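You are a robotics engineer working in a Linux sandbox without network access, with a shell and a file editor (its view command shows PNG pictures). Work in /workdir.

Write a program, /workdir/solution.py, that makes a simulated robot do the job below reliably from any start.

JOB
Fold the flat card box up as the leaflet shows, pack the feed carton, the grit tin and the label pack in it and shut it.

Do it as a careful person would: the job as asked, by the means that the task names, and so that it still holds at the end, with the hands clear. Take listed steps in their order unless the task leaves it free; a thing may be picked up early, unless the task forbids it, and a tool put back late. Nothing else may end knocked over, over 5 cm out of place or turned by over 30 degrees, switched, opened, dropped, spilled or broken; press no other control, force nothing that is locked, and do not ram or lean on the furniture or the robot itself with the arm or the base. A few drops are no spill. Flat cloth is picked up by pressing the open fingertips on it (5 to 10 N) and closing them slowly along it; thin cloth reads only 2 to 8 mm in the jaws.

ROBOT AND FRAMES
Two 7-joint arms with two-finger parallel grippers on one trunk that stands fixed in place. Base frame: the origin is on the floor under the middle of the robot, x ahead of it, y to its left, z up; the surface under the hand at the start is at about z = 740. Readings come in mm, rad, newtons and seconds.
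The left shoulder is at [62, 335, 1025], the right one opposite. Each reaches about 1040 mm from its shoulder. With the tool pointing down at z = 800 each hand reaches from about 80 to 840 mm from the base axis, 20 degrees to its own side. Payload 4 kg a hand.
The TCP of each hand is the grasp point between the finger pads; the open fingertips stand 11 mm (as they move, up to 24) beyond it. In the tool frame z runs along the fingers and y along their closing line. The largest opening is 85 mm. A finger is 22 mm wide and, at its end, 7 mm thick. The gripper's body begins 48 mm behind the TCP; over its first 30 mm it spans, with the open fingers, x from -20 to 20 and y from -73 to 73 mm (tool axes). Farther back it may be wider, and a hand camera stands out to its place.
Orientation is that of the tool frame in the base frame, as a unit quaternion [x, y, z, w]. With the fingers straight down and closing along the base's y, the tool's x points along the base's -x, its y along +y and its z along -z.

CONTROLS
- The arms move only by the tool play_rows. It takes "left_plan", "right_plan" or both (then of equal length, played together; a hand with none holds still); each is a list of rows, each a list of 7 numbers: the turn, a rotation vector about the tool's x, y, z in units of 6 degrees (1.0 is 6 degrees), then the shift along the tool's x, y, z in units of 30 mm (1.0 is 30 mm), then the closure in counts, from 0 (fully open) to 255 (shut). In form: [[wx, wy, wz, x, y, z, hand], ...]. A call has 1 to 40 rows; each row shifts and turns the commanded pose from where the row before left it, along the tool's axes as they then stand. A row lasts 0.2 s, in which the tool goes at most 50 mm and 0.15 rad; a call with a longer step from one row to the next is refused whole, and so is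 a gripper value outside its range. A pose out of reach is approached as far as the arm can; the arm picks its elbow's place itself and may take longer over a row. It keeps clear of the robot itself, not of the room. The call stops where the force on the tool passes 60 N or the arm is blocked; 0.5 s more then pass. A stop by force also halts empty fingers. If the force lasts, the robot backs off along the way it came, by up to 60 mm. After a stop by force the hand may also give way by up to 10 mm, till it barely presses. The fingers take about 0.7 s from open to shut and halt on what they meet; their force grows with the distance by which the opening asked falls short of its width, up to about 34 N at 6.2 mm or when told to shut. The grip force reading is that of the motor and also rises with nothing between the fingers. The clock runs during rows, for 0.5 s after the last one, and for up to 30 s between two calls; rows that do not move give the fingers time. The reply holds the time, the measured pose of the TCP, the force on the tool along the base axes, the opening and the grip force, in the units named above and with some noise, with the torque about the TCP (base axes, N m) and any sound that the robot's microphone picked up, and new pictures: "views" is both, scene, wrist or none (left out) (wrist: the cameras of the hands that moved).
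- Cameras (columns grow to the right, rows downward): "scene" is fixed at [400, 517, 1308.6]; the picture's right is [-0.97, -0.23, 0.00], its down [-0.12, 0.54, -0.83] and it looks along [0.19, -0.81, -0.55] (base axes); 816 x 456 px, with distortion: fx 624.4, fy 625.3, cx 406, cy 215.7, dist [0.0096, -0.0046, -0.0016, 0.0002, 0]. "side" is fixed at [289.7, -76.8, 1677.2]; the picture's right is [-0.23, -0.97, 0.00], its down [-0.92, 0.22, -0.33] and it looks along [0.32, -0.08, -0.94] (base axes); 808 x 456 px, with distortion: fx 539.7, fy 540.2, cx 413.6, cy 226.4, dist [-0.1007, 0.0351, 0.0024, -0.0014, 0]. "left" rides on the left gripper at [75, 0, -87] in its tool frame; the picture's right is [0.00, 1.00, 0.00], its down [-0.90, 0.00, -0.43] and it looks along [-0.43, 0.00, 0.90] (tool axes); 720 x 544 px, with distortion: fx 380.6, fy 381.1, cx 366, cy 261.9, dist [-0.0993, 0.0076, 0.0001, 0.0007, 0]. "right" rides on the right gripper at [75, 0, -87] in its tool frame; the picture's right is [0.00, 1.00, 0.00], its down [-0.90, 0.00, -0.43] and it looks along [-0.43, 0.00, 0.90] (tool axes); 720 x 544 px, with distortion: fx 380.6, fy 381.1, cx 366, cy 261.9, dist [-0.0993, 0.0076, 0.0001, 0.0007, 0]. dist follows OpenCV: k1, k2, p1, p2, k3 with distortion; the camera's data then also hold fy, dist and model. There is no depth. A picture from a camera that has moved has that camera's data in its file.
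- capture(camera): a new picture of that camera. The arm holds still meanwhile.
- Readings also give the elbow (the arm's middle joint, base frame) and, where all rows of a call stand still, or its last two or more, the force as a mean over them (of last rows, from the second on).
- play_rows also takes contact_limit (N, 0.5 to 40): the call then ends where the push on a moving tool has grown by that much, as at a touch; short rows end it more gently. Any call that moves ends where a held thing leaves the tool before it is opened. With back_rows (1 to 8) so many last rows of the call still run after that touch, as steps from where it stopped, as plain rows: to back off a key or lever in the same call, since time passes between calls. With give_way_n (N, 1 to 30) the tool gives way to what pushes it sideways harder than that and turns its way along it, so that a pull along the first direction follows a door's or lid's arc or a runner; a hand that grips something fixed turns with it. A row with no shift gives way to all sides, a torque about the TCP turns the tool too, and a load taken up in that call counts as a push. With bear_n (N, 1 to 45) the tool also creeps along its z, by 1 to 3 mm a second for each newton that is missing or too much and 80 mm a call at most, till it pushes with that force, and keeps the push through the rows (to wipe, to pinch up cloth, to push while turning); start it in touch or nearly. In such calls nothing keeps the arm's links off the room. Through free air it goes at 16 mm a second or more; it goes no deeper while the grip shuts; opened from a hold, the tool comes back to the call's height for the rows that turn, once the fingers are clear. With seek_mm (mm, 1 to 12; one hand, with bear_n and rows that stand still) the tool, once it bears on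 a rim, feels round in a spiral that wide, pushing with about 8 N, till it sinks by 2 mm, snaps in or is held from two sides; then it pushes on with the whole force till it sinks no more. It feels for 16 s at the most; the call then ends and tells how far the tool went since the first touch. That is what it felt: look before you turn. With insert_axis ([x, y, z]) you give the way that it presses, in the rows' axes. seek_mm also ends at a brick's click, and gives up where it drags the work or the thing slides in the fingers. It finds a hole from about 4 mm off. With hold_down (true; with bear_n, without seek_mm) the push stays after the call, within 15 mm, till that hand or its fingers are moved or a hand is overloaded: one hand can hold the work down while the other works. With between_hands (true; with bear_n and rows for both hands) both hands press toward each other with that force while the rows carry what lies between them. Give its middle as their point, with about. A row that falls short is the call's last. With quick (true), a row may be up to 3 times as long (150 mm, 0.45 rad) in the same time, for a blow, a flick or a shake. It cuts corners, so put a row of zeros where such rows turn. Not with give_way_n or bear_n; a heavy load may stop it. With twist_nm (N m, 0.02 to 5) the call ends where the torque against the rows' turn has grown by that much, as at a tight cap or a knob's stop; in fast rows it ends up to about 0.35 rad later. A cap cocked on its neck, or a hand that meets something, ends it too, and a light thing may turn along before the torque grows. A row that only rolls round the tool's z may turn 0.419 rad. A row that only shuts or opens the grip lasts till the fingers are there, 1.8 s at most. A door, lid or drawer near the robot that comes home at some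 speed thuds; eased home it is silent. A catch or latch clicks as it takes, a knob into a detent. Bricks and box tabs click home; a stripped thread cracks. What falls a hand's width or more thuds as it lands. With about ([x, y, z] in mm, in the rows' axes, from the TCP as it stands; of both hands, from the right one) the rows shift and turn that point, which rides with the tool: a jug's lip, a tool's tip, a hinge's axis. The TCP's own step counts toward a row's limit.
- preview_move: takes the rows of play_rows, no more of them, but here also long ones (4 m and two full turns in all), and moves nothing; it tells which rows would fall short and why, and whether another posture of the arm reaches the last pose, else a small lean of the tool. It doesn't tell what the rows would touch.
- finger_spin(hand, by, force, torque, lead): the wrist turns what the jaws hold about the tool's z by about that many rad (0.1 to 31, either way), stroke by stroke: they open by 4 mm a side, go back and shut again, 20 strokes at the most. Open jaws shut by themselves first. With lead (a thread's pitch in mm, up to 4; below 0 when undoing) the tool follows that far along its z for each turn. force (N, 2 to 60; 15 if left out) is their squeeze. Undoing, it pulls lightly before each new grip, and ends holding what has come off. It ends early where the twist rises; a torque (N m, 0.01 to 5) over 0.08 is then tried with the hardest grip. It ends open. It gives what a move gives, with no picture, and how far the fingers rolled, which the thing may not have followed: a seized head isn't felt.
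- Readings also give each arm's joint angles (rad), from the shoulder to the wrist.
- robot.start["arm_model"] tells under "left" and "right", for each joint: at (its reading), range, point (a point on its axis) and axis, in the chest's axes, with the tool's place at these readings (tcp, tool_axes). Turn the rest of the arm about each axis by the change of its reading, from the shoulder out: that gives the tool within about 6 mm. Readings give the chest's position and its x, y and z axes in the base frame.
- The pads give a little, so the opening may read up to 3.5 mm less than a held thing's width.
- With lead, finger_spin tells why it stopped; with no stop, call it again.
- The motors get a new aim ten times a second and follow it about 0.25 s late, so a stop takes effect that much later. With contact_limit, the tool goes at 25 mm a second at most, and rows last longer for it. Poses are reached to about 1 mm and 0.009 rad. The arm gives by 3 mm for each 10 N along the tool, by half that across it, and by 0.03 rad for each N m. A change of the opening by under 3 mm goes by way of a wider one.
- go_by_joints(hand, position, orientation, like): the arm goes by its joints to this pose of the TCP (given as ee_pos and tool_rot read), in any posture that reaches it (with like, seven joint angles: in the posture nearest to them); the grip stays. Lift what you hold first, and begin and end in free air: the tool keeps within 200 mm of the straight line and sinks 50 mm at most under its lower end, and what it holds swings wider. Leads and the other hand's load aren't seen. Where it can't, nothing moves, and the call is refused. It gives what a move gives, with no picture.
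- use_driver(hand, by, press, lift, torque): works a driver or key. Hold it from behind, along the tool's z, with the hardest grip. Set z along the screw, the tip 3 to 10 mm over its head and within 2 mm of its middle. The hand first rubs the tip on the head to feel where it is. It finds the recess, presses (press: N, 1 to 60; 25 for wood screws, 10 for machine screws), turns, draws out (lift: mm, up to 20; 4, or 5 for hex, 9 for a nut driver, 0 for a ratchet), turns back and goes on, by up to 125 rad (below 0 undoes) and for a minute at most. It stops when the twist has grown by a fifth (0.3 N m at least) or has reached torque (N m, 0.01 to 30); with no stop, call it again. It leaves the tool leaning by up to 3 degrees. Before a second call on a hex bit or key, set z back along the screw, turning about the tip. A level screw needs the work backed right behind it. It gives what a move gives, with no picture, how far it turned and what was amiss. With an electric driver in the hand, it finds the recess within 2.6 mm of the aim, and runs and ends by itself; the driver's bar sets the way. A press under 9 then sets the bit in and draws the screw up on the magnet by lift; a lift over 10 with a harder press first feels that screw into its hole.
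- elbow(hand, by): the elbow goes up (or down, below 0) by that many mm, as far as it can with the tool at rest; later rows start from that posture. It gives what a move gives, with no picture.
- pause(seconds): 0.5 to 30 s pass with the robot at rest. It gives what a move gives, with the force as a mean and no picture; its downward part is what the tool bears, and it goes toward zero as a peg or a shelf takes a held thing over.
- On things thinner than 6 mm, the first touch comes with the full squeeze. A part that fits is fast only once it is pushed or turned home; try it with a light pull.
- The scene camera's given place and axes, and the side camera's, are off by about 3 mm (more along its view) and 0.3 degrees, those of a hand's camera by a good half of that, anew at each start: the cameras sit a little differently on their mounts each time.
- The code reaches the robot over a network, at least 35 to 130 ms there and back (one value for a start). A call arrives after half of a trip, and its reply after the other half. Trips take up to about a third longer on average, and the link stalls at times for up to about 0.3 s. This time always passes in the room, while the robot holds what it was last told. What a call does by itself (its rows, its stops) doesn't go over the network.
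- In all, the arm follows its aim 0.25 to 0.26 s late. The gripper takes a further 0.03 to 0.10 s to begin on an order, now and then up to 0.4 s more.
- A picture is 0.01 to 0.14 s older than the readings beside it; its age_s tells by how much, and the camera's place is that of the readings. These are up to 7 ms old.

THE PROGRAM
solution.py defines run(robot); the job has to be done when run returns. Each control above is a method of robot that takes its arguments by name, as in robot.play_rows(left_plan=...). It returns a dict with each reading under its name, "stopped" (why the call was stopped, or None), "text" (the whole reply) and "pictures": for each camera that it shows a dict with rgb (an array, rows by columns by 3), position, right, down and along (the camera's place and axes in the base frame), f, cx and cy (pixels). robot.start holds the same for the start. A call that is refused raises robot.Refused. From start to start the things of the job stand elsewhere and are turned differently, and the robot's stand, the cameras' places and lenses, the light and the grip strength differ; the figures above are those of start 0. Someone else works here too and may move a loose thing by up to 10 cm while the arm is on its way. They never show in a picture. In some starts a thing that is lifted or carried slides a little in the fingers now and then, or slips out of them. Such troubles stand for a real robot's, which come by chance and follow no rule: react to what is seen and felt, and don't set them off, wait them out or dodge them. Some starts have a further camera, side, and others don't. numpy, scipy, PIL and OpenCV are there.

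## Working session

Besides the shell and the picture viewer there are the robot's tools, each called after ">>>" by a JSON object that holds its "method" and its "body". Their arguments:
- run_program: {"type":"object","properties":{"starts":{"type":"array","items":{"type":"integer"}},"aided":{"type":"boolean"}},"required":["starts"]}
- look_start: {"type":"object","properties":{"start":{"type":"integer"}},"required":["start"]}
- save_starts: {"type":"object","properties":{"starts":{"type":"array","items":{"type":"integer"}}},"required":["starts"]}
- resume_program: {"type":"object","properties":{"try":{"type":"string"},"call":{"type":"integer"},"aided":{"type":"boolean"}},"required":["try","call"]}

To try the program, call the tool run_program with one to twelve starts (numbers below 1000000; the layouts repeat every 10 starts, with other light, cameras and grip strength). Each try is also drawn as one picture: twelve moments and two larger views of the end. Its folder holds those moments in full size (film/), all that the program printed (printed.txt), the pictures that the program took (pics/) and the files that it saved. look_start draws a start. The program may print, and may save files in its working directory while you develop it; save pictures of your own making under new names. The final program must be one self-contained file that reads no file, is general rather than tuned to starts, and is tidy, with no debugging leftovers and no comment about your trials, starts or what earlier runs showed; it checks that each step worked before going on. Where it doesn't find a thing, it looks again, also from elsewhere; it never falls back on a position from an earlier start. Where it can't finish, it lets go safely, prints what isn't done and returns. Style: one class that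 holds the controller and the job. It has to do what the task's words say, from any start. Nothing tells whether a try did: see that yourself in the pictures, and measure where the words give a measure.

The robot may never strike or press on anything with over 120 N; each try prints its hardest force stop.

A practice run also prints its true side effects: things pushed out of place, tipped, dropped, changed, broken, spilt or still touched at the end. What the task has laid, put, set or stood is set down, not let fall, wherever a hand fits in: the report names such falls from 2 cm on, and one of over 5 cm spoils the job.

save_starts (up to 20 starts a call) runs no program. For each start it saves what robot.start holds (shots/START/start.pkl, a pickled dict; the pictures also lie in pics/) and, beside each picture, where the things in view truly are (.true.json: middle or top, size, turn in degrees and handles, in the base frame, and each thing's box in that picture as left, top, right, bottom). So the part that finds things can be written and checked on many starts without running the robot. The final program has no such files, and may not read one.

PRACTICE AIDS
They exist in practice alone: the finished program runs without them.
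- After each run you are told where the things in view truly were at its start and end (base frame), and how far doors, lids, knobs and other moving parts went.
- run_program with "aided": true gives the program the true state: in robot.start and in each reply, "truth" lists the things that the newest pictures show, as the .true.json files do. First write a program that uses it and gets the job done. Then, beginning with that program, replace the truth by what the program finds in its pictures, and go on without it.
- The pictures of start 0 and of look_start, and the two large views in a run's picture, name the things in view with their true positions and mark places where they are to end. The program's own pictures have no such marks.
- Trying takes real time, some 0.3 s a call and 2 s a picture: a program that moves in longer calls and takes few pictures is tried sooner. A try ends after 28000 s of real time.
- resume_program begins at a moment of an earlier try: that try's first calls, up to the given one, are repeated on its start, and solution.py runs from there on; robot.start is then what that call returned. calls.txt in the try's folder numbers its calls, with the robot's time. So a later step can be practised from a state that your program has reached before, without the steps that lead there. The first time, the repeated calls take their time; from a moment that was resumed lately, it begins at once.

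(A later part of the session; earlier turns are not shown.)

View /tmp/a.png

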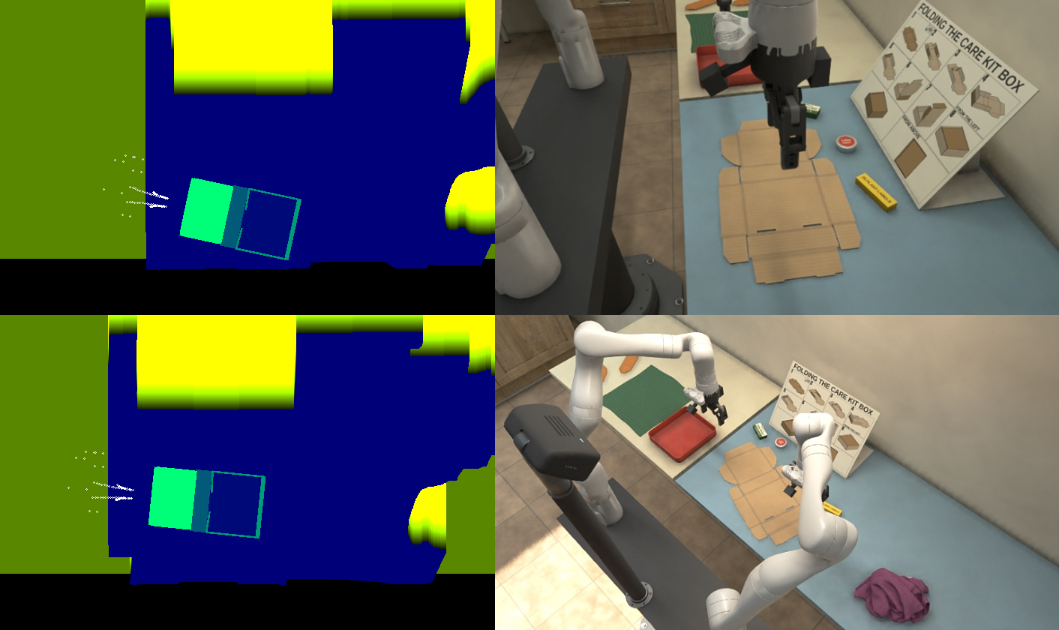

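```bash
cd /workdir && ls && wc -l src/*.py && cat src/a_head.py src/b_arms.py
```

```text
build.py
dev
keep
pics
runs
shots
solution.py
src
start0
tab.py
  191 src/a_head.py
  133 src/b_arms.py
  233 src/c_eyes.py
  222 src/d_look.py
  271 src/e_fold.py
  148 src/f_pack.py
   81 src/g_shut.py
   37 src/h_job.py
 1316 total
"""Folds a flat card mailer box, packs three things in it and shuts it, with two arms.

Box frame (mm): origin on the table under the middle of the box floor, X across the blank away
from the robot, Y along it toward the lid, Z up. Angles are in degrees. The "front" hand is the
one on the side of the front wall, the "back" hand the one on the side of the lid.
"""
import collections
import itertools
import re

import cv2
import numpy as np
from scipy.spatial.transform import Rotation

X, Y, Z = np.eye(3)
HANDS = ("left", "right")
OTHER = {"left": "right", "right": "left"}
SHOULDERS = {"left": np.array([62.0, 335.0, 1025.0]), "right": np.array([62.0, -335.0, 1025.0])}
POSTURE = [0.2, 0.5, -0.48, 1.9, 0.1, 0.7, 0.0]
TIP_TO_WRIST = 333.0
SHORTEST_ARM, LONGEST_ARM = 265.0, 720.0  # from shoulder to wrist
NEAREST_WRIST = 250.0
GIVE = np.array([0.85, 0.85, 0.35])  # mm per newton at the fingertips, along the tool's axes
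MOST_STRAIN = 33.0  # an arm that gives by much more counts as blocked
CARD = 3.0
WALL_TOP = 52.0

# Length, width and height of the things to pack, and where in the box each is to lie.
ITEMS = {"feed carton": (75, 36, 18), "grit tin": (50, 50, 18), "label pack": (100, 26, 18)}
SPOTS = {"feed carton": (-28, -28), "grit tin": (42, -21), "label pack": (0, 29)}
SLACK = 13  # how much wider than a thing the jaws come down round it
CARRY = 60  # how high a thing is carried
FINGER_ROOM = -28  # with a thing's edge nearer to the front wall than this Y, the jaws can't open

# Places from which a hand's camera looks over the table: ahead of the robot and to the hand's side.
OVERLOOKS = ((484, 200), (540, 330), (400, 130))

# By how much the hand cameras may be shifted (mm) and turned on their mounts.
MOUNT = {(hand, i): spread for hand in HANDS for i, spread in enumerate((1.5, 1.5, 3, 0.18, 0.18, 0.18))}

# The part of the room that is mapped from above: least x and y, size and cell.
MAP_CORNER = np.array([200.0, -760.0])
MAP_SIZE = np.array([840.0, 1320.0])
CELL = 2.0

# A hand's pose in the box frame: the middle between the fingertips, the way the fingers point,
# the side the camera is on, and the opening.
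Pose = collections.namedtuple("Pose", "tip along camera gap", defaults=(-Z, X, 0.0))

# How a thing is taken: the hand, its turn from the thing's length, and its leans along and across that.
Grasp = collections.namedtuple("Grasp", "hand spin pitch roll")


class Setback(Exception):
    """A step didn't go as planned."""


def sin(angle):
    return np.sin(np.radians(angle))


def cos(angle):
    return np.cos(np.radians(angle))


def point(x, y, z):
    return np.array([x, y, z], float)


def unit(vector):
    return np.asarray(vector, float) / np.linalg.norm(vector)


def turn(axis, angle):
    return cv2.Rodrigues(unit(axis) * np.radians(angle))[0]


def down(toward_y=0.0, toward_x=0.0):
    """The direction of a tool that points down and leans its tip toward Y and X."""
    return point(sin(toward_x), sin(toward_y) * cos(toward_x), -cos(toward_y) * cos(toward_x))


def ray(angle):
    """The direction in the Y-Z plane that rises by the angle from Y."""
    return point(0, cos(angle), sin(angle))


def tool_axes(along, camera):
    """The rotation of a tool that points along one direction and has its camera toward another."""
    along = unit(along)
    camera = unit(camera - along * (camera @ along))
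    return np.column_stack([camera, np.cross(along, camera), along])


def shifted(pose, shift):
    return pose._replace(tip=pose.tip + shift)


def fingertip_reach(gap):
    """How far the fingertips stand beyond the TCP at an opening."""
    return np.sqrt(57.5 ** 2 - (gap / 2 - 5.7) ** 2) - 33.6


def gripper_points(pose):
    """Points on the outside of fingers, gripper body, camera and wrist at a pose."""
    back = np.arange(0, 81, 5)
    thick = np.interp(back, [0, 45, 80], [11, 14, 20])
    wide = np.interp(back, [0, 45, 80], [pose.gap / 2 + 7, pose.gap / 2 + 28, max(62, pose.gap / 2 + 33)])
    local = [(i * x, j * y, -z) for x, y, z in zip(thick, wide, back) for i in (-1, 1) for j in (-1, 1)]
    local += [(x, y, -z) for x, z in ((65, 106), (100, 110), (100, 139), (-56, 110), (82, 166)) for y in (-22, 22)]
    local += [(0, y, -166) for y in (-48, 48)]
    return pose.tip + np.array(local) @ tool_axes(pose.along, pose.camera).T


def on_lid(wall, lid, distance, flap=None):
    """A point on the outside of the lid, so far from its crease, and the outward normal there.

    With an angle for the flap, the point lies on the flap.
    """
    crease, slope = point(0, 71.5, CARD / 2) + 49 * ray(wall), wall + lid
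    if flap is not None:
        crease, slope = crease + 133 * ray(slope), slope + flap
    return crease + distance * ray(slope) + CARD / 2 * ray(slope - 90), ray(slope - 90)


def blank_panels():
    """The panels of the blank: parent, a point of the crease, the way to the free edge, outline."""
    def across(*rows):
        return list(rows) + [(-x, y) for x, y in rows[::-1]]

    panels = {
        "floor": (None, None, None, across((81.5, -71.5), (81.5, 71.5))),
        "front wall": ("floor", -71.5 * Y, -Y, across((82.5, -71.5), (82.5, -120.5))),
        "wall top": ("front wall", -120.5 * Y, -Y, across((78, -120.5), (78, -127))),
        "inner wall": ("wall top", -127 * Y, -Y, across((78, -127), (76, -173.5))),
        "back wall": ("floor", 71.5 * Y, Y, across((81.5, 71.5), (81.5, 120.5))),
        "lid": ("back wall", 120.5 * Y, Y, across((77, 120.5), (77, 253.5))),
        "flap": ("lid", 253.5 * Y, Y, across((72, 253.5), (60, 294.5))),
    }
    for name, sign in (("near", -1), ("far", 1)):
        out, side = sign * X, name + " side"
        for part, parent, crease, way, outline in (
                ("side", "floor", 81.5 * out, out, [(81.5, -68.5), (130, -68.5), (130, 68.5), (81.5, 68.5)]),
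                ("front ear", side, -68.5 * Y, -Y,
                 [(84.5, -68.5), (128, -68.5), (128, -107.5), (118, -127.5), (84.5, -127.5)]),
                ("back ear", side, 68.5 * Y, Y, [(84.5, 68.5), (128, 68.5), (128, 104), (118, 124), (84.5, 124)]),
                ("tab", "inner wall", None, None, [(28, -173), (61, -173), (60, -176.5), (29, -176.5)]),
                ("wing", "lid", 77 * out, out,
                 [(77, 128), (85, 129), (95, 135), (102, 143), (110, 156), (118, 172), (118, 232), (77, 247)])):
            panels[f"{name} {part}"] = (parent, crease, way, [(sign * x, y) for x, y in outline])
    return panels


PANELS = blank_panels()

# The creases that the tabs of the inner wall hold fast, and their angles then.
DOUBLE_WALL = {"front wall": 90, "wall top": 85, "inner wall": 95, "near side": 90, "far side": 90,
               "near front ear": 90, "far front ear": 90}

# For each stage, the outermost poses that the box's place has to leave room and reach for.
STAGE_POSES = {
    "far side": [("either", Pose(point(147, 45, 1))), ("either", Pose(point(147, -45, 1)))],
    "front ears": [("front", Pose(point(116, -68, 16), down(0, -4), gap=66))],
    "front wall": [("front", Pose(point(0, -190, 1), camera=-Y)), ("front", Pose(point(0, -109, 47), down(52), gap=85)),
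                   ("front", Pose(point(6, -67, 20), down(0, 55), gap=8))],
    "back ears": [("back", Pose(point(116, 68, 16), down(0, -4), gap=66))],
    "wings": [("back", Pose(point(135, 210, 1), down(-10))), ("back", Pose(point(-135, 210, 1), down(-10))),
              ("back", Pose(point(0, 311, 1), camera=Y)), ("front", Pose(point(0, 160, 6), down(22)))],
    "lid": [("back", Pose(point(0, 213, 27), down(-60))), ("back", Pose(point(0, 95, 198), down(24))),
            ("front", Pose(point(0, -66, 56), down(62)))],
    "packing": [("front", Pose(point(30, 12, 60))), ("back", Pose(point(20, -15, 60)))],
}


class BoxPacker:
    """The controller of both arms, the eyes and the job."""

    def __init__(self, robot):
        self.robot, self.reading = robot, robot.start
        self.aim = {hand: self.measured(hand) for hand in HANDS}
        self.gap = dict.fromkeys(HANDS, 85.0)
        self.holder = self.held_spot = None
        self.clicks = 0
        self.mirror, self.front, self.back = 1, "right", "left"
        self.table_colour = {hand: [-0.17, -0.06, 170] for hand in HANDS}
        self.ground = self.relief = None
        self.found, self.handled, self.locked, self.worked = set(), set(), set(), []
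        # All that is measured: the table's height, the creases' angles, each hand camera's error
        # on its mount, and the places of the things.
        self.state = {"table": 740.0, **dict.fromkeys([*PANELS, *MOUNT], 0.0),
                      **dict.fromkeys(itertools.product(["box", *ITEMS], ("x", "y", "z", "yaw", "on edge")), 0.0)}

    # ------------------------------------------------------------------ arms

    def measured(self, hand):
        """Position and rotation of the TCP in the base frame."""
        return (np.array(self.reading[hand + "_ee_pos"], float),
                Rotation.from_quat(self.reading[hand + "_tool_rot"]).as_matrix())

    def here(self, hand):
        """The measured pose of a hand in the box frame."""
        (origin, axes), (position, rotation) = self.frame(), self.measured(hand)
        tip = position + rotation[:, 2] * fingertip_reach(self.gap[hand])
        return Pose((tip - origin) @ axes, rotation[:, 2] @ axes, rotation[:, 0] @ axes, self.gap[hand])

    def force(self, hand):
        """The force on a hand in the box frame."""
        return np.array(self.reading[hand + "_force"]) @ self.frame()[1]

    def to_base(self, pose, state=None):
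        """A pose as the TCP's position and rotation in the base frame, and the opening."""
        origin, axes = self.frame("box", state)
        rotation = tool_axes(axes @ pose.along, axes @ pose.camera)
        return origin + axes @ pose.tip - rotation[:, 2] * fingertip_reach(pose.gap), rotation, pose.gap

    def note(self, reply):
        self.reading = reply
        self.clicks += sum(line.count("click") for line in reply["text"].splitlines() if "heard" in line)
        return reply

    def follow(self, hand, goals, step=35, carrying=False, **options):
        """Takes the TCP along straight lines through base-frame goals, in rows of at most step mm.

        A goal out of reach is passed over. Tells whether a touch, asked for by contact_limit, ended the move.
        """
        (position, rotation), rows, track = self.aim[hand], [], []
        for index, (goal, facing, gap) in enumerate(goals):
            spin = Rotation.from_matrix(rotation.T @ facing).as_rotvec()
            count = int(max(np.linalg.norm(goal - position) / step, np.linalg.norm(spin) / 0.12)) + 1
            shift, closure = (goal - position) / count, np.clip((85.5 - gap) / 0.335, 0, 255)
            for _ in range(count):
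                rows.append(np.r_[np.degrees(spin / count) / 6, shift @ rotation / 30, closure].tolist())
                position, rotation = position + shift, rotation @ cv2.Rodrigues(spin / count)[0]
                track.append((position, rotation, gap, index))
        for first in range(0, len(rows), 40):
            reply = self.note(self.robot.play_rows(**{hand + "_plan": rows[first:first + 40]}, **options))
            last = re.search(r"(?:stopped in|as the arm can:) row (\d+)", reply["text"])
            *self.aim[hand], self.gap[hand], index = track[:first + (int(last.group(1)) if last else 40)][-1]
            if reply["stopped"]:
                self.aim = {each: self.measured(each) for each in HANDS}
                if "contact_limit" in options and "as was asked" in reply["text"]:
                    return True
                if carrying or "left the tool" not in reply["text"]:
                    raise Setback(reply["stopped"])
                # Pinched card has slid out of the jaws, as it may; the stop has eased the other hand too.
                if self.holder:
                    self.bear(*self.holder)
                return self.follow(hand, goals[index:], step, **options)
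            if last:
                if any(float(short) > 3 for short in re.findall(r"short by ([\d.]+) mm", reply["text"])):
                    self.aim[hand] = self.measured(hand)
                return self.follow(hand, goals[index + 1:], step, carrying, **options)
        return False

    def move(self, hand, *poses, **options):
        return self.follow(hand, [self.to_base(pose) for pose in poses], **options)

    def set_gap(self, hand, gap):
        self.follow(hand, [(*self.aim[hand], gap)] * 3)

    def travel(self, hand, goal, height=110, **options):
        """Goes up, over and down to a pose in free air, and corrects the aim by the measured pose there."""
        over = [shifted(pose, max(0, height - pose.tip[2]) * Z) for pose in (self.here(hand), goal)]
        self.move(hand, *over, goal, goal, **options)
        (aim, rotation), (position, facing) = self.aim[hand], self.measured(hand)
        share = 1 if np.linalg.norm(position - aim) > 4 else 0.25
        spin = Rotation.from_matrix(rotation.T @ facing).as_rotvec()
        self.aim[hand] = aim + share * (position - aim), rotation @ cv2.Rodrigues(share * spin)[0]

    def bear(self, hand, force):
        """Presses the fingertips straight down on what is just under them with that force."""
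        axes = self.frame()[1]
        for _ in range(8):
            felt, (aim, rotation), position = self.force(hand), self.aim[hand], self.measured(hand)[0]
            shift = 3 * Z if felt[2] < 2 else rotation @ (GIVE * (axes @ (force * Z - felt) @ rotation))
            strain = aim - shift - position
            goal = position + strain * min(1, MOST_STRAIN / np.linalg.norm(strain))
            if np.linalg.norm(force * Z - felt) < 2 + 0.1 * force or np.linalg.norm(goal - aim) < 1:
                break
            self.follow(hand, [(goal, rotation, 0)], step=6)
        if self.force(hand)[2] < 0.6 * force:
            raise Setback("nothing to bear on")

    def hold(self, hand, spot, lean, force):
        """Holds the box down at a spot, with shut fingers that lean their tips toward Y."""
        pose = Pose(spot + 7 * abs(sin(lean)) * Z, down(lean))
        self.travel(hand, shifted(pose, 15 * Z))
        self.move(hand, shifted(pose, -2 * Z), step=6)
        self.holder, self.held_spot = (hand, force), pose.tip
        self.bear(hand, force)
        if abs(self.here(hand).tip[2] - pose.tip[2]) > 6:
            raise Setback("the holding hand isn't on the card")

    def let_go(self):
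        """Eases the holding hand without dragging the box, and lifts it off."""
        if self.holder:
            hand, self.holder = self.holder[0], None
            self.move(hand, self.here(hand), shifted(self.here(hand), 20 * Z), step=8)

    def lookout(self, hand):
        """The pose over its own end of the box where a hand waits, and from where it sees the box."""
        y, lean = (-170, 18) if hand == self.front else (250, -18)
        return Pose(point(-68, y, 195), down(lean, 19))

    def park(self, *hands):
        for hand in hands:
            if np.linalg.norm(self.here(hand).tip - self.lookout(hand).tip) > 25:
                self.travel(hand, self.lookout(hand), 170)

    def retreat(self):
        """Takes both hands off the box, from wherever they are."""
        if self.ground is None:
            return
        self.holder = None
        for hand in sorted(HANDS, key=lambda each: -self.here(each).tip[2]):
            here = self.here(hand)
            if self.reading[hand + "_finger_gap"] > 1.5 and here.tip[2] < 150:
                here = here._replace(gap=min(85, self.reading[hand + "_finger_gap"] + 10))
            try:
                self.move(hand, here, here, here, shifted(here, -30 * here.along), step=12)
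                self.park(hand)
            except (Setback, self.robot.Refused) as setback:
                print(f"The {hand} hand was stopped on its way out: {setback}")
```

```bash
cd /workdir && cat src/c_eyes.py src/d_look.py
```

```text
    # ------------------------------------------------------------------ pictures

    def make_view(self, hand, picture):
        """Takes the lens's distortion out of a picture and sorts its pixels by colour."""
        lens = np.array([[picture["f"], 0, picture["cx"]], [0, picture.get("fy", picture["f"]), picture["cy"]], [0, 0, 1]])
        pinhole = lens * [[0.9, 1, 1], [1, 0.9, 1], [1, 1, 1]]
        rgb = cv2.undistort(np.ascontiguousarray(picture["rgb"]), lens,
                            np.array(picture.get("dist", np.zeros(5)), float), None, pinhole)
        rgb = cv2.GaussianBlur(rgb.astype(np.float32), (0, 0), 0.7)
        red, green = np.moveaxis(-np.diff(np.log(rgb + 8), axis=2), 2, 0)
        light = rgb.max(axis=2)
        bluish = (red < -0.05) & (red > -0.4) & (green < 0.05) & (light > 70)
        if bluish.mean() > 0.03:
            self.table_colour[hand] = [np.median(part[bluish]) for part in (red, green, light)]
        table_red, table_green, table_light = self.table_colour[hand]
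        warm = (red - table_red + green - table_green) / 0.7
        hue = red - table_red - green + table_green
        lit = light > 0.3 * table_light
        plain = lit & (hue > -0.3) & (hue < 0.2)
        leaf = (light > 0.12 * table_light) & (hue < -0.2) & (red - table_red < 0.12)
        yellow = lit & ~leaf & (red - table_red > 0.1)
        pale = plain & (light > 0.75 * table_light)
        # Each map is +1 on its thing, -1 on what may lie round it and 0 where that can't be told.
        maps = {
            "box": np.where(plain, np.clip(2 * warm - 1, -1, 1), 0),
            "label pack": np.where(yellow, np.clip((-hue - 0.45) / 0.15, -1, 1), -1.0 * lit),
            "grit tin": np.where(lit, np.clip((hue - 0.3) / 0.15, -1, 1), 0),
            "feed carton": np.where(leaf, 1, np.where(pale, np.clip(2.2 - np.abs(warm - 0.57) / 0.12, -1, 1), -1.0 * plain)),
            "green": leaf,
        }
        # Glare pales yellow and may cut it in two, and the blur of a picture's colours eats into it.
        label = maps["label pack"] = cv2.dilate(maps["label pack"], cv2.getStructuringElement(cv2.MORPH_ELLIPSE, (5, 5)))
        paled = cv2.morphologyEx((yellow & (hue < -0.22)).astype(np.uint8), cv2.MORPH_OPEN, np.ones((4, 4), np.uint8))
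        count, groups = cv2.connectedComponents(cv2.dilate(paled, np.ones((55, 55), np.uint8)))
        for group in range(1, count):
            inside = self.cover(light.shape, [np.argwhere(groups * paled == group)[:, ::-1]]) > 0
            if (label[inside] > 0.5).mean() > 0.2:
                label[inside] = 1
        view = {"hand": hand, "lens": pinhole, "place": np.array(picture["position"], float),
                "axes": np.array([picture["right"], picture["down"], picture["along"]], float),
                "maps": {name: values.astype(np.float32) for name, values in maps.items()}}
        if self.ground is not None:
            # Card is told by its colour only against the bare table.
            rows, columns = np.indices(light.shape)
            rays = np.dstack([columns, rows, np.ones_like(rows)]) @ np.linalg.inv(pinhole).T @ view["axes"]
            hits = view["place"] + rays * (self.state["table"] - view["place"][2]) / np.minimum(rays[..., 2:], -0.01)
            view["maps"]["box"] *= self.read_map(self.ground, hits)
        return view

    @staticmethod
    def project(view, points, state):
        """Pixels of base-frame points, with what is known of the camera's error on its mount."""
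        error = np.array([state[view["hand"], i] for i in range(6)])
        local = (points - view["place"]) @ view["axes"].T - error[:3]
        local = local + np.cross(np.radians(error[3:]), local)
        return (local @ view["lens"].T)[..., :2] / np.maximum(local[..., 2:], 10)

    @staticmethod
    def sample(values, pixels):
        pixels = pixels.astype(np.float32)
        return cv2.remap(values, pixels[..., 0], pixels[..., 1], cv2.INTER_LINEAR)

    @staticmethod
    def read_map(values, points):
        """The values of a map of the room under base-frame points."""
        cells = np.clip(np.round((points[..., :2] - MAP_CORNER) / CELL).astype(int), 0, np.array(values.shape) - 1)
        return values[cells[..., 0], cells[..., 1]]

    def from_above(self, view, name, height, cell):
        """One of a view's maps laid on a level plane; rows run along x and columns along y."""
        grid = np.meshgrid(*[np.arange(a, a + n, cell) for a, n in zip(MAP_CORNER, MAP_SIZE)], indexing="ij")
        points = np.stack([*grid, np.full_like(grid[0], self.state["table"] + height)], axis=-1)
        return self.sample(view["maps"][name], self.project(view, points, self.state))

    # ------------------------------------------------------------------ models and their fit to pictures

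    def frame(self, thing="box", state=None):
        """Origin and axes of a thing. The box's axes are mirrored where its lid lies to the right."""
        state = state or self.state
        axes = turn(Z, state[thing, "yaw"])
        if thing == "box":
            axes = axes * [self.mirror, 1, 1]
        return np.array([state[thing, "x"], state[thing, "y"], state["table"] + state[thing, "z"]]), axes

    def size(self, thing):
        """Length, width and height of a thing to pack, the way it stands."""
        length, width, height = ITEMS[thing]
        return (length, height, width) if self.state[thing, "on edge"] else (length, width, height)

    @staticmethod
    def folded(state):
        """The corners of each panel in the box frame, with the creases at the state's angles."""
        placed, solids = {None: (np.eye(3), np.zeros(3))}, {}
        for name, (parent, crease, way, outline) in PANELS.items():
            rotation, shift = placed[parent]
            if crease is not None:
                pivot, bend = crease + CARD / 2 * Z, turn(np.cross(way, Z), state[name])
                rotation, shift = rotation @ bend, shift + rotation @ (pivot - bend @ pivot)
            placed[name] = rotation, shift
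            solids[name] = np.array([(x, y, z) for z in (0, CARD) for x, y in outline]) @ rotation.T + shift
        return solids

    def solids(self, thing, state=None, as_seen=True):
        """A thing as convex solids in the base frame. The tin is known by the red disc on its top."""
        state = state or self.state
        origin, axes = self.frame(thing, state)
        if thing == "box":
            parts = self.folded(state).values()
        elif thing == "grit tin":
            radius, levels = (19, [18]) if as_seen else (25, [0, 18])
            parts = [np.array([(radius * cos(a), radius * sin(a), z) for z in levels for a in range(0, 360, 20)])]
        else:
            parts = [(np.array(list(itertools.product((-0.5, 0.5), (-0.5, 0.5), (0, 1)))) * self.size(thing))]
        return [origin + part @ axes.T for part in parts]

    @staticmethod
    def cover(shape, outlines):
        """The mask of the convex hulls of some sets of pixels."""
        mask = np.zeros(shape, np.uint8)
        for pixels in outlines:
            hull = cv2.convexHull(np.round(np.clip(pixels, -5000, 5000) * 8).astype(np.int32))
            cv2.fillConvexPoly(mask, hull, 1, shift=3)
        return mask

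    def edge_matches(self, thing, view, span):
        """Looks across the model's outline for the thing's edge, up to span pixels away.

        Gives the corners that each point lies between, its share of the second, the outward
        normal and the way to the edge; and how many points the picture speaks against.
        """
        values = view["maps"][thing]
        outlines = [self.project(view, part, self.state) for part in self.solids(thing)]
        corners, found, first = np.vstack(outlines), [], 0
        for pixels in outlines:
            hull = cv2.convexHull(pixels.astype(np.float32), returnPoints=False).ravel()
            for a, b in zip(hull, np.roll(hull, -1)):
                along = pixels[b] - pixels[a]
                count = int(min(np.linalg.norm(along), 600) / 5 + 0.7)
                normal = np.array([along[1], -along[0]]) / max(np.linalg.norm(along), 1e-6)
                found += [(first + a, first + b, (i + 0.5) / count, *normal) for i in range(count)]
            first += len(pixels)
        found = np.array(found).reshape(-1, 5)
        if not len(found):
            return np.zeros((0, 6)), 0
        share, normals = found[:, 2:3], found[:, 3:]
        points = corners[found[:, 0].astype(int)] * (1 - share) + corners[found[:, 1].astype(int)] * share
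        line = points[:, None] + np.arange(-span - 5, span + 6)[:, None] * normals[:, None]
        middle = span + 5
        outer = self.sample(self.cover(values.shape, outlines), line[:, middle + 2:middle + 8]).max(axis=1) == 0
        windows = np.lib.stride_tricks.sliding_window_view(self.sample(values, line), 11, axis=1)
        inside, outside = windows[..., :3].mean(axis=2), windows[..., 8:].mean(axis=2)
        steep = windows[..., 2:5].mean(axis=2) - windows[..., 6:9].mean(axis=2)
        score = np.where((inside > 0.35) & (outside < -0.35), steep - 0.02 * np.abs(np.arange(-span, span + 1)), -9)
        rows, best = np.arange(len(found)), score.argmax(axis=1)
        high, low = inside[rows, best], outside[rows, best]
        level = np.clip((windows[rows, best, 3:8] - low[:, None]) / np.maximum(high - low, 0.1)[:, None], 0, 1)
        good = outer & (score[rows, best] > 0.6)
        against = outer & ~good & ((inside[:, span] < -0.6) | (outside[:, span] > 0.8))
        return np.column_stack([found, best - span + level.sum(axis=1) - 2.5])[good], against.sum()

    def fit(self, thing, views, free=None, spans=(12, 6, 3, 3)):
        """Fits a thing's place, and the free values within their given spreads, to its outline.

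        Gives the share of the visible outline that agrees.
        """
        spreads = {(thing, "x"): 20, (thing, "y"): 20, (thing, "yaw"): 10, **(free or {})}
        keys, scale = list(spreads), np.array(list(spreads.values()), float)
        start = np.array([self.state[key] for key in keys])
        for span in spans:
            states = [self.state] + [{**self.state, key: self.state[key] + 0.05} for key in keys]
            models = [np.vstack(self.solids(thing, state)) for state in states]
            slopes, misses, against = [], [], 0
            for view in views:
                matches, wrong = self.edge_matches(thing, view, span)
                pixels = np.array([self.project(view, model, state) for model, state in zip(models, states)])
                moved, share = (pixels[1:] - pixels[0]) / 0.05, matches[:, 2:3]
                moved = moved[:, matches[:, 0].astype(int)] * (1 - share) + moved[:, matches[:, 1].astype(int)] * share
                slopes.append((moved * matches[:, 3:5]).sum(axis=2).T)
                misses.append(matches[:, 5])
                against += wrong
            slopes, misses = np.vstack(slopes), np.concatenate(misses)
            if len(misses) < (40 if thing == "box" else 10):
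                return 0.0
            values, step = np.array([self.state[key] for key in keys]), np.zeros(len(keys))
            for _ in range(4):
                weights = 0.2 / (1 + ((misses - slopes @ step) / (span / 3)) ** 2)
                step = np.linalg.solve(slopes.T @ (slopes * weights[:, None]) + np.diag(scale ** -2),
                                       slopes.T @ (misses * weights) + (start - values) / scale ** 2)
            self.state.update(zip(keys, values + step))
        return float((np.abs(misses - slopes @ step) < (2.5 if thing == "box" else 3.5)).sum() / (len(misses) + against))

    def search(self, thing, views, turns, within=None):
        """Slides and turns the thing's outline over the table and leaves it where it matches best."""
        cell, band, half, height = (4, 4, 90, CARD) if thing == "box" else (1.5, 5, 50, self.size(thing)[2])
        height += self.state[thing, "z"]
        maps = np.array([self.from_above(view, thing, height, cell) for view in views])
        seen = np.pad(maps.sum(axis=0) / np.maximum((maps != 0).sum(axis=0), 1), half).astype(np.float32)
        allowed = np.ones(maps.shape[1:], bool)
        if thing == "feed carton":
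            green = np.max([self.from_above(view, "green", height, cell) for view in views], axis=0)
            allowed = cv2.blur(green, (55, 55)) > 0.01
        origin, lens, best = self.frame(thing)[0], views[0]["place"], (-1.0, None, None)
        if within:
            rows, columns = np.indices(allowed.shape) * cell + (MAP_CORNER - origin[:2])[:, None, None]
            allowed &= np.hypot(rows, columns) < within
        for yaw in self.state[thing, "yaw"] + np.array(turns):
            outlines = []
            for part in self.solids(thing, {**self.state, (thing, "yaw"): yaw}):
                if within:
                    part = lens + (part - lens) * (lens[2] - origin[2] - height) / (lens[2] - part[:, 2:])
                outlines.append(((part - origin)[:, :2] / cell + half)[:, ::-1])
            mask = self.cover((2 * half + 1,) * 2, outlines)
            disc = cv2.getStructuringElement(cv2.MORPH_ELLIPSE, (2 * band + 1,) * 2)
            inside, ring = mask - 0.7 * cv2.erode(mask, disc), cv2.dilate(mask, disc) - mask
            pattern = (inside / inside.sum() - ring / ring.sum()).astype(np.float32) / 2
            scores = np.where(allowed, cv2.matchTemplate(seen, pattern, cv2.TM_CCORR), -1)
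            if scores.max() > best[0]:
                best = scores.max(), MAP_CORNER + cell * np.array(np.unravel_index(scores.argmax(), scores.shape)), yaw
        if best[0] < (0.3 if thing == "box" else 0.4):
            return 0.0
        self.state.update({(thing, "x"): best[1][0], (thing, "y"): best[1][1], (thing, "yaw"): best[2]})
        return float(best[0])

    def scan(self, view, panels, angles):
        """Sets creases to the angle at which the box's outline covers most card and least table."""
        values, expected = view["maps"]["box"], self.state[panels[0]]

        def agreement(angle):
            state = {**self.state, **dict.fromkeys(panels, angle)}
            mask = self.cover(values.shape, [self.project(view, part, state) for part in self.solids("box", state)])
            return values[mask > 0].sum() - abs(angle - expected)

        self.state.update(dict.fromkeys(panels, float(max(angles, key=agreement))))

    # ------------------------------------------------------------------ looking

    def view(self, hand):
        return self.make_view(hand, self.robot.capture(camera=hand)["pictures"][hand])

    def view_from(self, hand, pose, height=170):
        if np.linalg.norm(self.here(hand).tip - pose.tip) > 8:
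            self.travel(hand, pose, height)
        return self.view(hand)

    def overlook(self, hand, ahead, aside):
        """The pose, so far ahead of the robot and to the hand's own side, that shows the whole depth of the table."""
        origin, axes = self.frame()
        tip = point(ahead, np.sign(SHOULDERS[hand][1]) * aside, self.state["table"] + 271)
        return Pose((tip - origin) @ axes, down(0, 36) @ axes, X @ axes)

    def survey(self):
        """Turns both cameras forward, finds the blank and the things, and maps the table."""
        views = [self.make_view(hand, self.robot.start["pictures"][hand]) for hand in HANDS]
        for spot in OVERLOOKS:
            for hand in sorted(HANDS, key=lambda each: -abs(self.measured(each)[0][1])):
                position, rotation, _ = self.to_base(self.overlook(hand, *spot))
                self.note(self.robot.go_by_joints(hand=hand, position=position.tolist(), like=POSTURE,
                                                  orientation=Rotation.from_matrix(rotation).as_quat().tolist()))
                self.aim[hand] = position, rotation
                self.set_gap(hand, 0)
            views += [self.view(hand) for hand in HANDS]
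            self.state.update(dict.fromkeys(MOUNT, 0.0))
            if self.search("box", views[-2:], range(0, 360, 4)) and self.fit("box", views[-2:], MOUNT) > 0.7:
                break
        else:
            raise Setback("the flat box isn't in sight")
        if cos(self.state["box", "yaw"]) < 0:
            self.mirror, self.front, self.back = -1, "left", "right"
        for thing in ITEMS:
            if not self.locate(thing, views[-2:]):
                self.find(thing)
        self.map_table(views)
        self.calibrate(views)

    def map_table(self, views):
        """Maps where the table is bare, and how high what stands on or beside it may be."""
        maps = np.array([self.from_above(view, "box", 0, CELL) for view in views])
        bare = ((maps < -0.5).any(axis=0)).astype(np.uint8)
        bare = cv2.morphologyEx(bare, cv2.MORPH_OPEN, np.ones((5, 5), np.uint8))
        _, labels, sizes, _ = cv2.connectedComponentsWithStats(bare)
        bare = np.isin(labels, 1 + np.flatnonzero(sizes[1:, cv2.CC_STAT_AREA] > 0.1 * sizes[1:, cv2.CC_STAT_AREA].max()))
        top = self.cover(bare.shape, [np.argwhere(bare)[:, ::-1]]) > 0
        loose = self.cover(bare.shape, [self.on_map(part) for thing in ["box", *self.found]
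                                        for part in self.solids(thing, as_seen=False)])
        self.ground = top & (bare | (cv2.dilate(loose, np.ones((17, 17), np.uint8)) > 0))
        self.ground = cv2.morphologyEx(self.ground.astype(np.uint8), cv2.MORPH_CLOSE, np.ones((9, 9), np.uint8)) > 0
        # Before the table there is nothing. What hides it from some place on may lean back from there.
        rows = np.arange(len(top))[:, None]
        last_bare = np.maximum.accumulate(np.where(self.ground, rows, -1), axis=0)
        leaning = np.where(last_bare < 0, 45, np.minimum(1.7 * CELL * (rows - last_bare) + 8, 250))
        self.relief = np.where(self.ground | (rows < np.flatnonzero(top.any(axis=1))[0] + 15), 0, leaning)

    def calibrate(self, views):
        """Feels the table's height, and fits the cameras' errors to all views of the flat blank."""
        hand = max(HANDS, key=lambda each: self.spare_reach(each, Pose(point(0, 0, 0))))
        self.park(self.front, self.back)
        self.look(hand)
        self.travel(hand, Pose(30 * Z))
        if not self.move(hand, Pose(-25 * Z), contact_limit=4):
            raise Setback("no table under the blank")
        self.bear(hand, 8)
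        self.state["table"] += self.here(hand).tip[2] - CARD
        views = views + [self.view_from(each, self.lookout(each)) for each in (hand, OTHER[hand])]
        self.find_box(views[-1])
        state, steady = dict(self.state), []
        for view in views:
            if self.fit("box", [view], MOUNT) > 0.8 and np.linalg.norm(self.frame()[0] - self.frame("box", state)[0]) < 7:
                steady.append(view)
            self.state = dict(state)
        if steady:
            self.state.update(dict.fromkeys(MOUNT, 0.0))
            self.fit("box", steady, MOUNT)

    def find_box(self, view, *creases):
        """Fits the box to a view, and measures the named creases anew.

        Where the fit is poor, it allows for a box that has been moved, and for the creases worked last.
        """
        self.worked = [panels for panels in creases or self.worked if panels not in self.locked]
        before, best = dict(self.state), (0.75, None)
        for plan in ("fit", "scan fit scan fit scan", "fit fit scan", "search fit scan")[bool(creases):]:
            for action in plan.split():
                if action == "search":
                    self.search("box", [view], range(-48, 49, 4), within=160)
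                elif action == "fit":
                    self.fit("box", [view], spans=(12, 6))
                else:
                    for panels in self.worked:
                        self.scan(view, panels.split("+"), range(0, 112, 3))
            bent = {name: 3 for name in PANELS if self.state[name] > 8 and "ear" not in name and name not in self.locked}
            quality = self.fit("box", [view], bent, spans=(6, 3, 3))
            best = (quality, self.state) if quality > best[0] + 0.02 else best
            self.state = dict(before)
            if quality > 0.93:
                break
        self.state = best[1] or before
        return best[1] is not None

    def look(self, hand, *creases):
        """Measures the box's place, and the named creases, with a hand's camera."""
        for shift in (0 * X, point(70, 0, 50), point(-40, 0, 90)):
            view = self.view_from(hand, shifted(self.lookout(hand), shift))
            if self.find_box(view, *creases):
                if self.holder and np.linalg.norm(self.here(self.holder[0]).tip - self.held_spot) > 15:
                    raise Setback("the box has moved under the holding hand")
                return view
        raise Setback("the box can't be made out")

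    def locate(self, thing, views, within=None):
        """Finds a thing to pack in the views; its place stays as it was where they don't show it."""
        before, best = self.state, (0.55, None)
        turns = [0] if thing == "grit tin" else range(-90, 90, 10)
        for on_edge in range(2 if thing in self.handled - {"grit tin"} else 1):
            self.state = {**before, (thing, "on edge"): on_edge}
            quality = self.search(thing, views, turns, within) and self.fit(thing, views, spans=(8, 4, 3))
            best = (quality, self.state) if quality > best[0] else best
        self.state = best[1] or before
        if best[1]:
            self.found.add(thing)
        return best[1] is not None

    def find(self, thing):
        """Looks all over the table for a thing."""
        for spot, hand in itertools.product(OVERLOOKS, HANDS):
            self.park(OTHER[hand])
            if self.locate(thing, [self.view_from(hand, self.overlook(hand, *spot))]):
                return
        raise Setback(f"the {thing} isn't in sight")

    def review(self):
        """Looks where the things still on the table lie now."""
        views = []
        for hand in HANDS * bool(self.found):
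            self.park(OTHER[hand])
            views.append(self.view_from(hand, self.overlook(hand, *OVERLOOKS[0])))
        for thing in sorted(self.found):
            self.locate(thing, views)
        self.park(*HANDS)

    # ------------------------------------------------------------------ room and reach

    @staticmethod
    def on_map(points):
        """Base-frame points as pixels of a map of the room."""
        return ((points[:, :2] - MAP_CORNER) / CELL)[:, ::-1]

    def heights(self, things, margin):
        """The map of heights over the table, with some things on it and all grown by a margin."""
        heights = self.relief.astype(np.float32)
        for thing in things:
            for part in self.solids(thing, as_seen=False):
                top = part[:, 2].max() - self.state["table"]
                heights = np.maximum(heights, top * self.cover(heights.shape, [self.on_map(part)]))
        size = 2 * round(margin / CELL) + 1
        return cv2.dilate(heights.astype(np.float32), cv2.getStructuringElement(cv2.MORPH_ELLIPSE, (size, size)))

    def placed(self, points, places=None):
        """Box-frame points in the base frame, for each of some places (x, y, yaw) of the box."""
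        if places is None:
            origin, axes = self.frame()
            return origin + points @ axes.T
        (x, y, yaw), (across, along, up) = places.T[..., None], (points * [self.mirror, 1, 1]).T
        return np.stack(np.broadcast_arrays(x + across * cos(yaw) - along * sin(yaw),
                                            y + across * sin(yaw) + along * cos(yaw), self.state["table"] + up), axis=-1)

    def spare_reach(self, hand, pose, places=None):
        """How much farther out or in a hand's wrist could go than a pose takes it."""
        wrist = self.placed((pose.tip - TIP_TO_WRIST * unit(pose.along))[None], places)[..., 0, :]
        stretch = np.linalg.norm(wrist - SHOULDERS[hand], axis=-1)
        return np.min([LONGEST_ARM - stretch, stretch - SHORTEST_ARM, wrist[..., 0] - NEAREST_WRIST], axis=0)

    def is_clear(self, points, heights, places=None):
        return (self.read_map(heights, self.placed(points, places)) <= np.maximum(points[:, 2], 0)).all(axis=-1)

    def stage_fits(self, stage, places, heights):
        """For each place of the box, the least spare reach in a stage; below 0 where it can't be done."""
        spare = np.full(len(places), 60.0)
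        for role, pose in STAGE_POSES[stage]:
            hands = {"front": [self.front], "back": [self.back], "either": HANDS}[role]
            spare = np.minimum(spare, np.max([self.spare_reach(hand, pose, places) for hand in hands], axis=0))
            points = gripper_points(pose)
            clear = self.is_clear(points[::3], heights, places) & self.is_clear(points[:4], heights, places)
            if pose.tip[2] < CARD:
                clear &= self.read_map(self.ground, self.placed(points[:4], places)).all(axis=-1)
            spare[~clear] = -100
        return spare

    def choose_place(self, stage, wide):
        """A place for the box that suits this stage and as many later ones as can be, or None to stay.

        A wide place also leaves room for the fingers round the things on the table.
        """
        now = np.array([self.state["box", key] for key in ("x", "y", "yaw")])
        square = 180 * round(now[2] / 180)
        places = np.array([now, *itertools.product(range(440, 700, 10), range(-280, 281, 14), range(square - 24, square + 25, 6))])
        outline = np.vstack([np.linspace(part, np.roll(part, 1, axis=0), 5).reshape(-1, 3)
                             for part in self.folded(self.state).values()])
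        outline = np.unique(np.round(outline[:, :2] / 12), axis=0) * 12 @ np.eye(2, 3)
        stages = list(STAGE_POSES)[list(STAGE_POSES).index(stage):]
        if not wide and self.stage_fits(stage, places[:1], self.heights(self.found, 4))[0] >= 0:
            return None
        places = places[self.read_map(self.ground, self.placed(point(-75, 0, 0)[None], places))[:, 0]]
        on_the_way, best = self.heights(self.found, 0), (-np.inf, None)
        for margin in (45, 30, 16) if wide else (16, 10, 4):
            heights = self.heights(self.found, margin)
            able = places[self.stage_fits(stage, places, heights) >= 0]
            able = able[self.is_clear(outline, heights, able)]
            for share in (0.25, 0.5, 0.75):
                able = able[self.is_clear(outline, on_the_way, now + share * (able - now))]
            if len(able):
                spare = np.minimum.accumulate([self.stage_fits(each, able, heights) for each in stages])
                merit = (np.where(spare >= 0, 100 + spare, 0).sum(axis=0) + 14 * margin
                         - np.abs(able[:, 2] - square) - 0.1 * np.linalg.norm(able - now, axis=1))
                best = (merit.max(), able[merit.argmax()]) if merit.max() > best[0] else best
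        return best[1]
```

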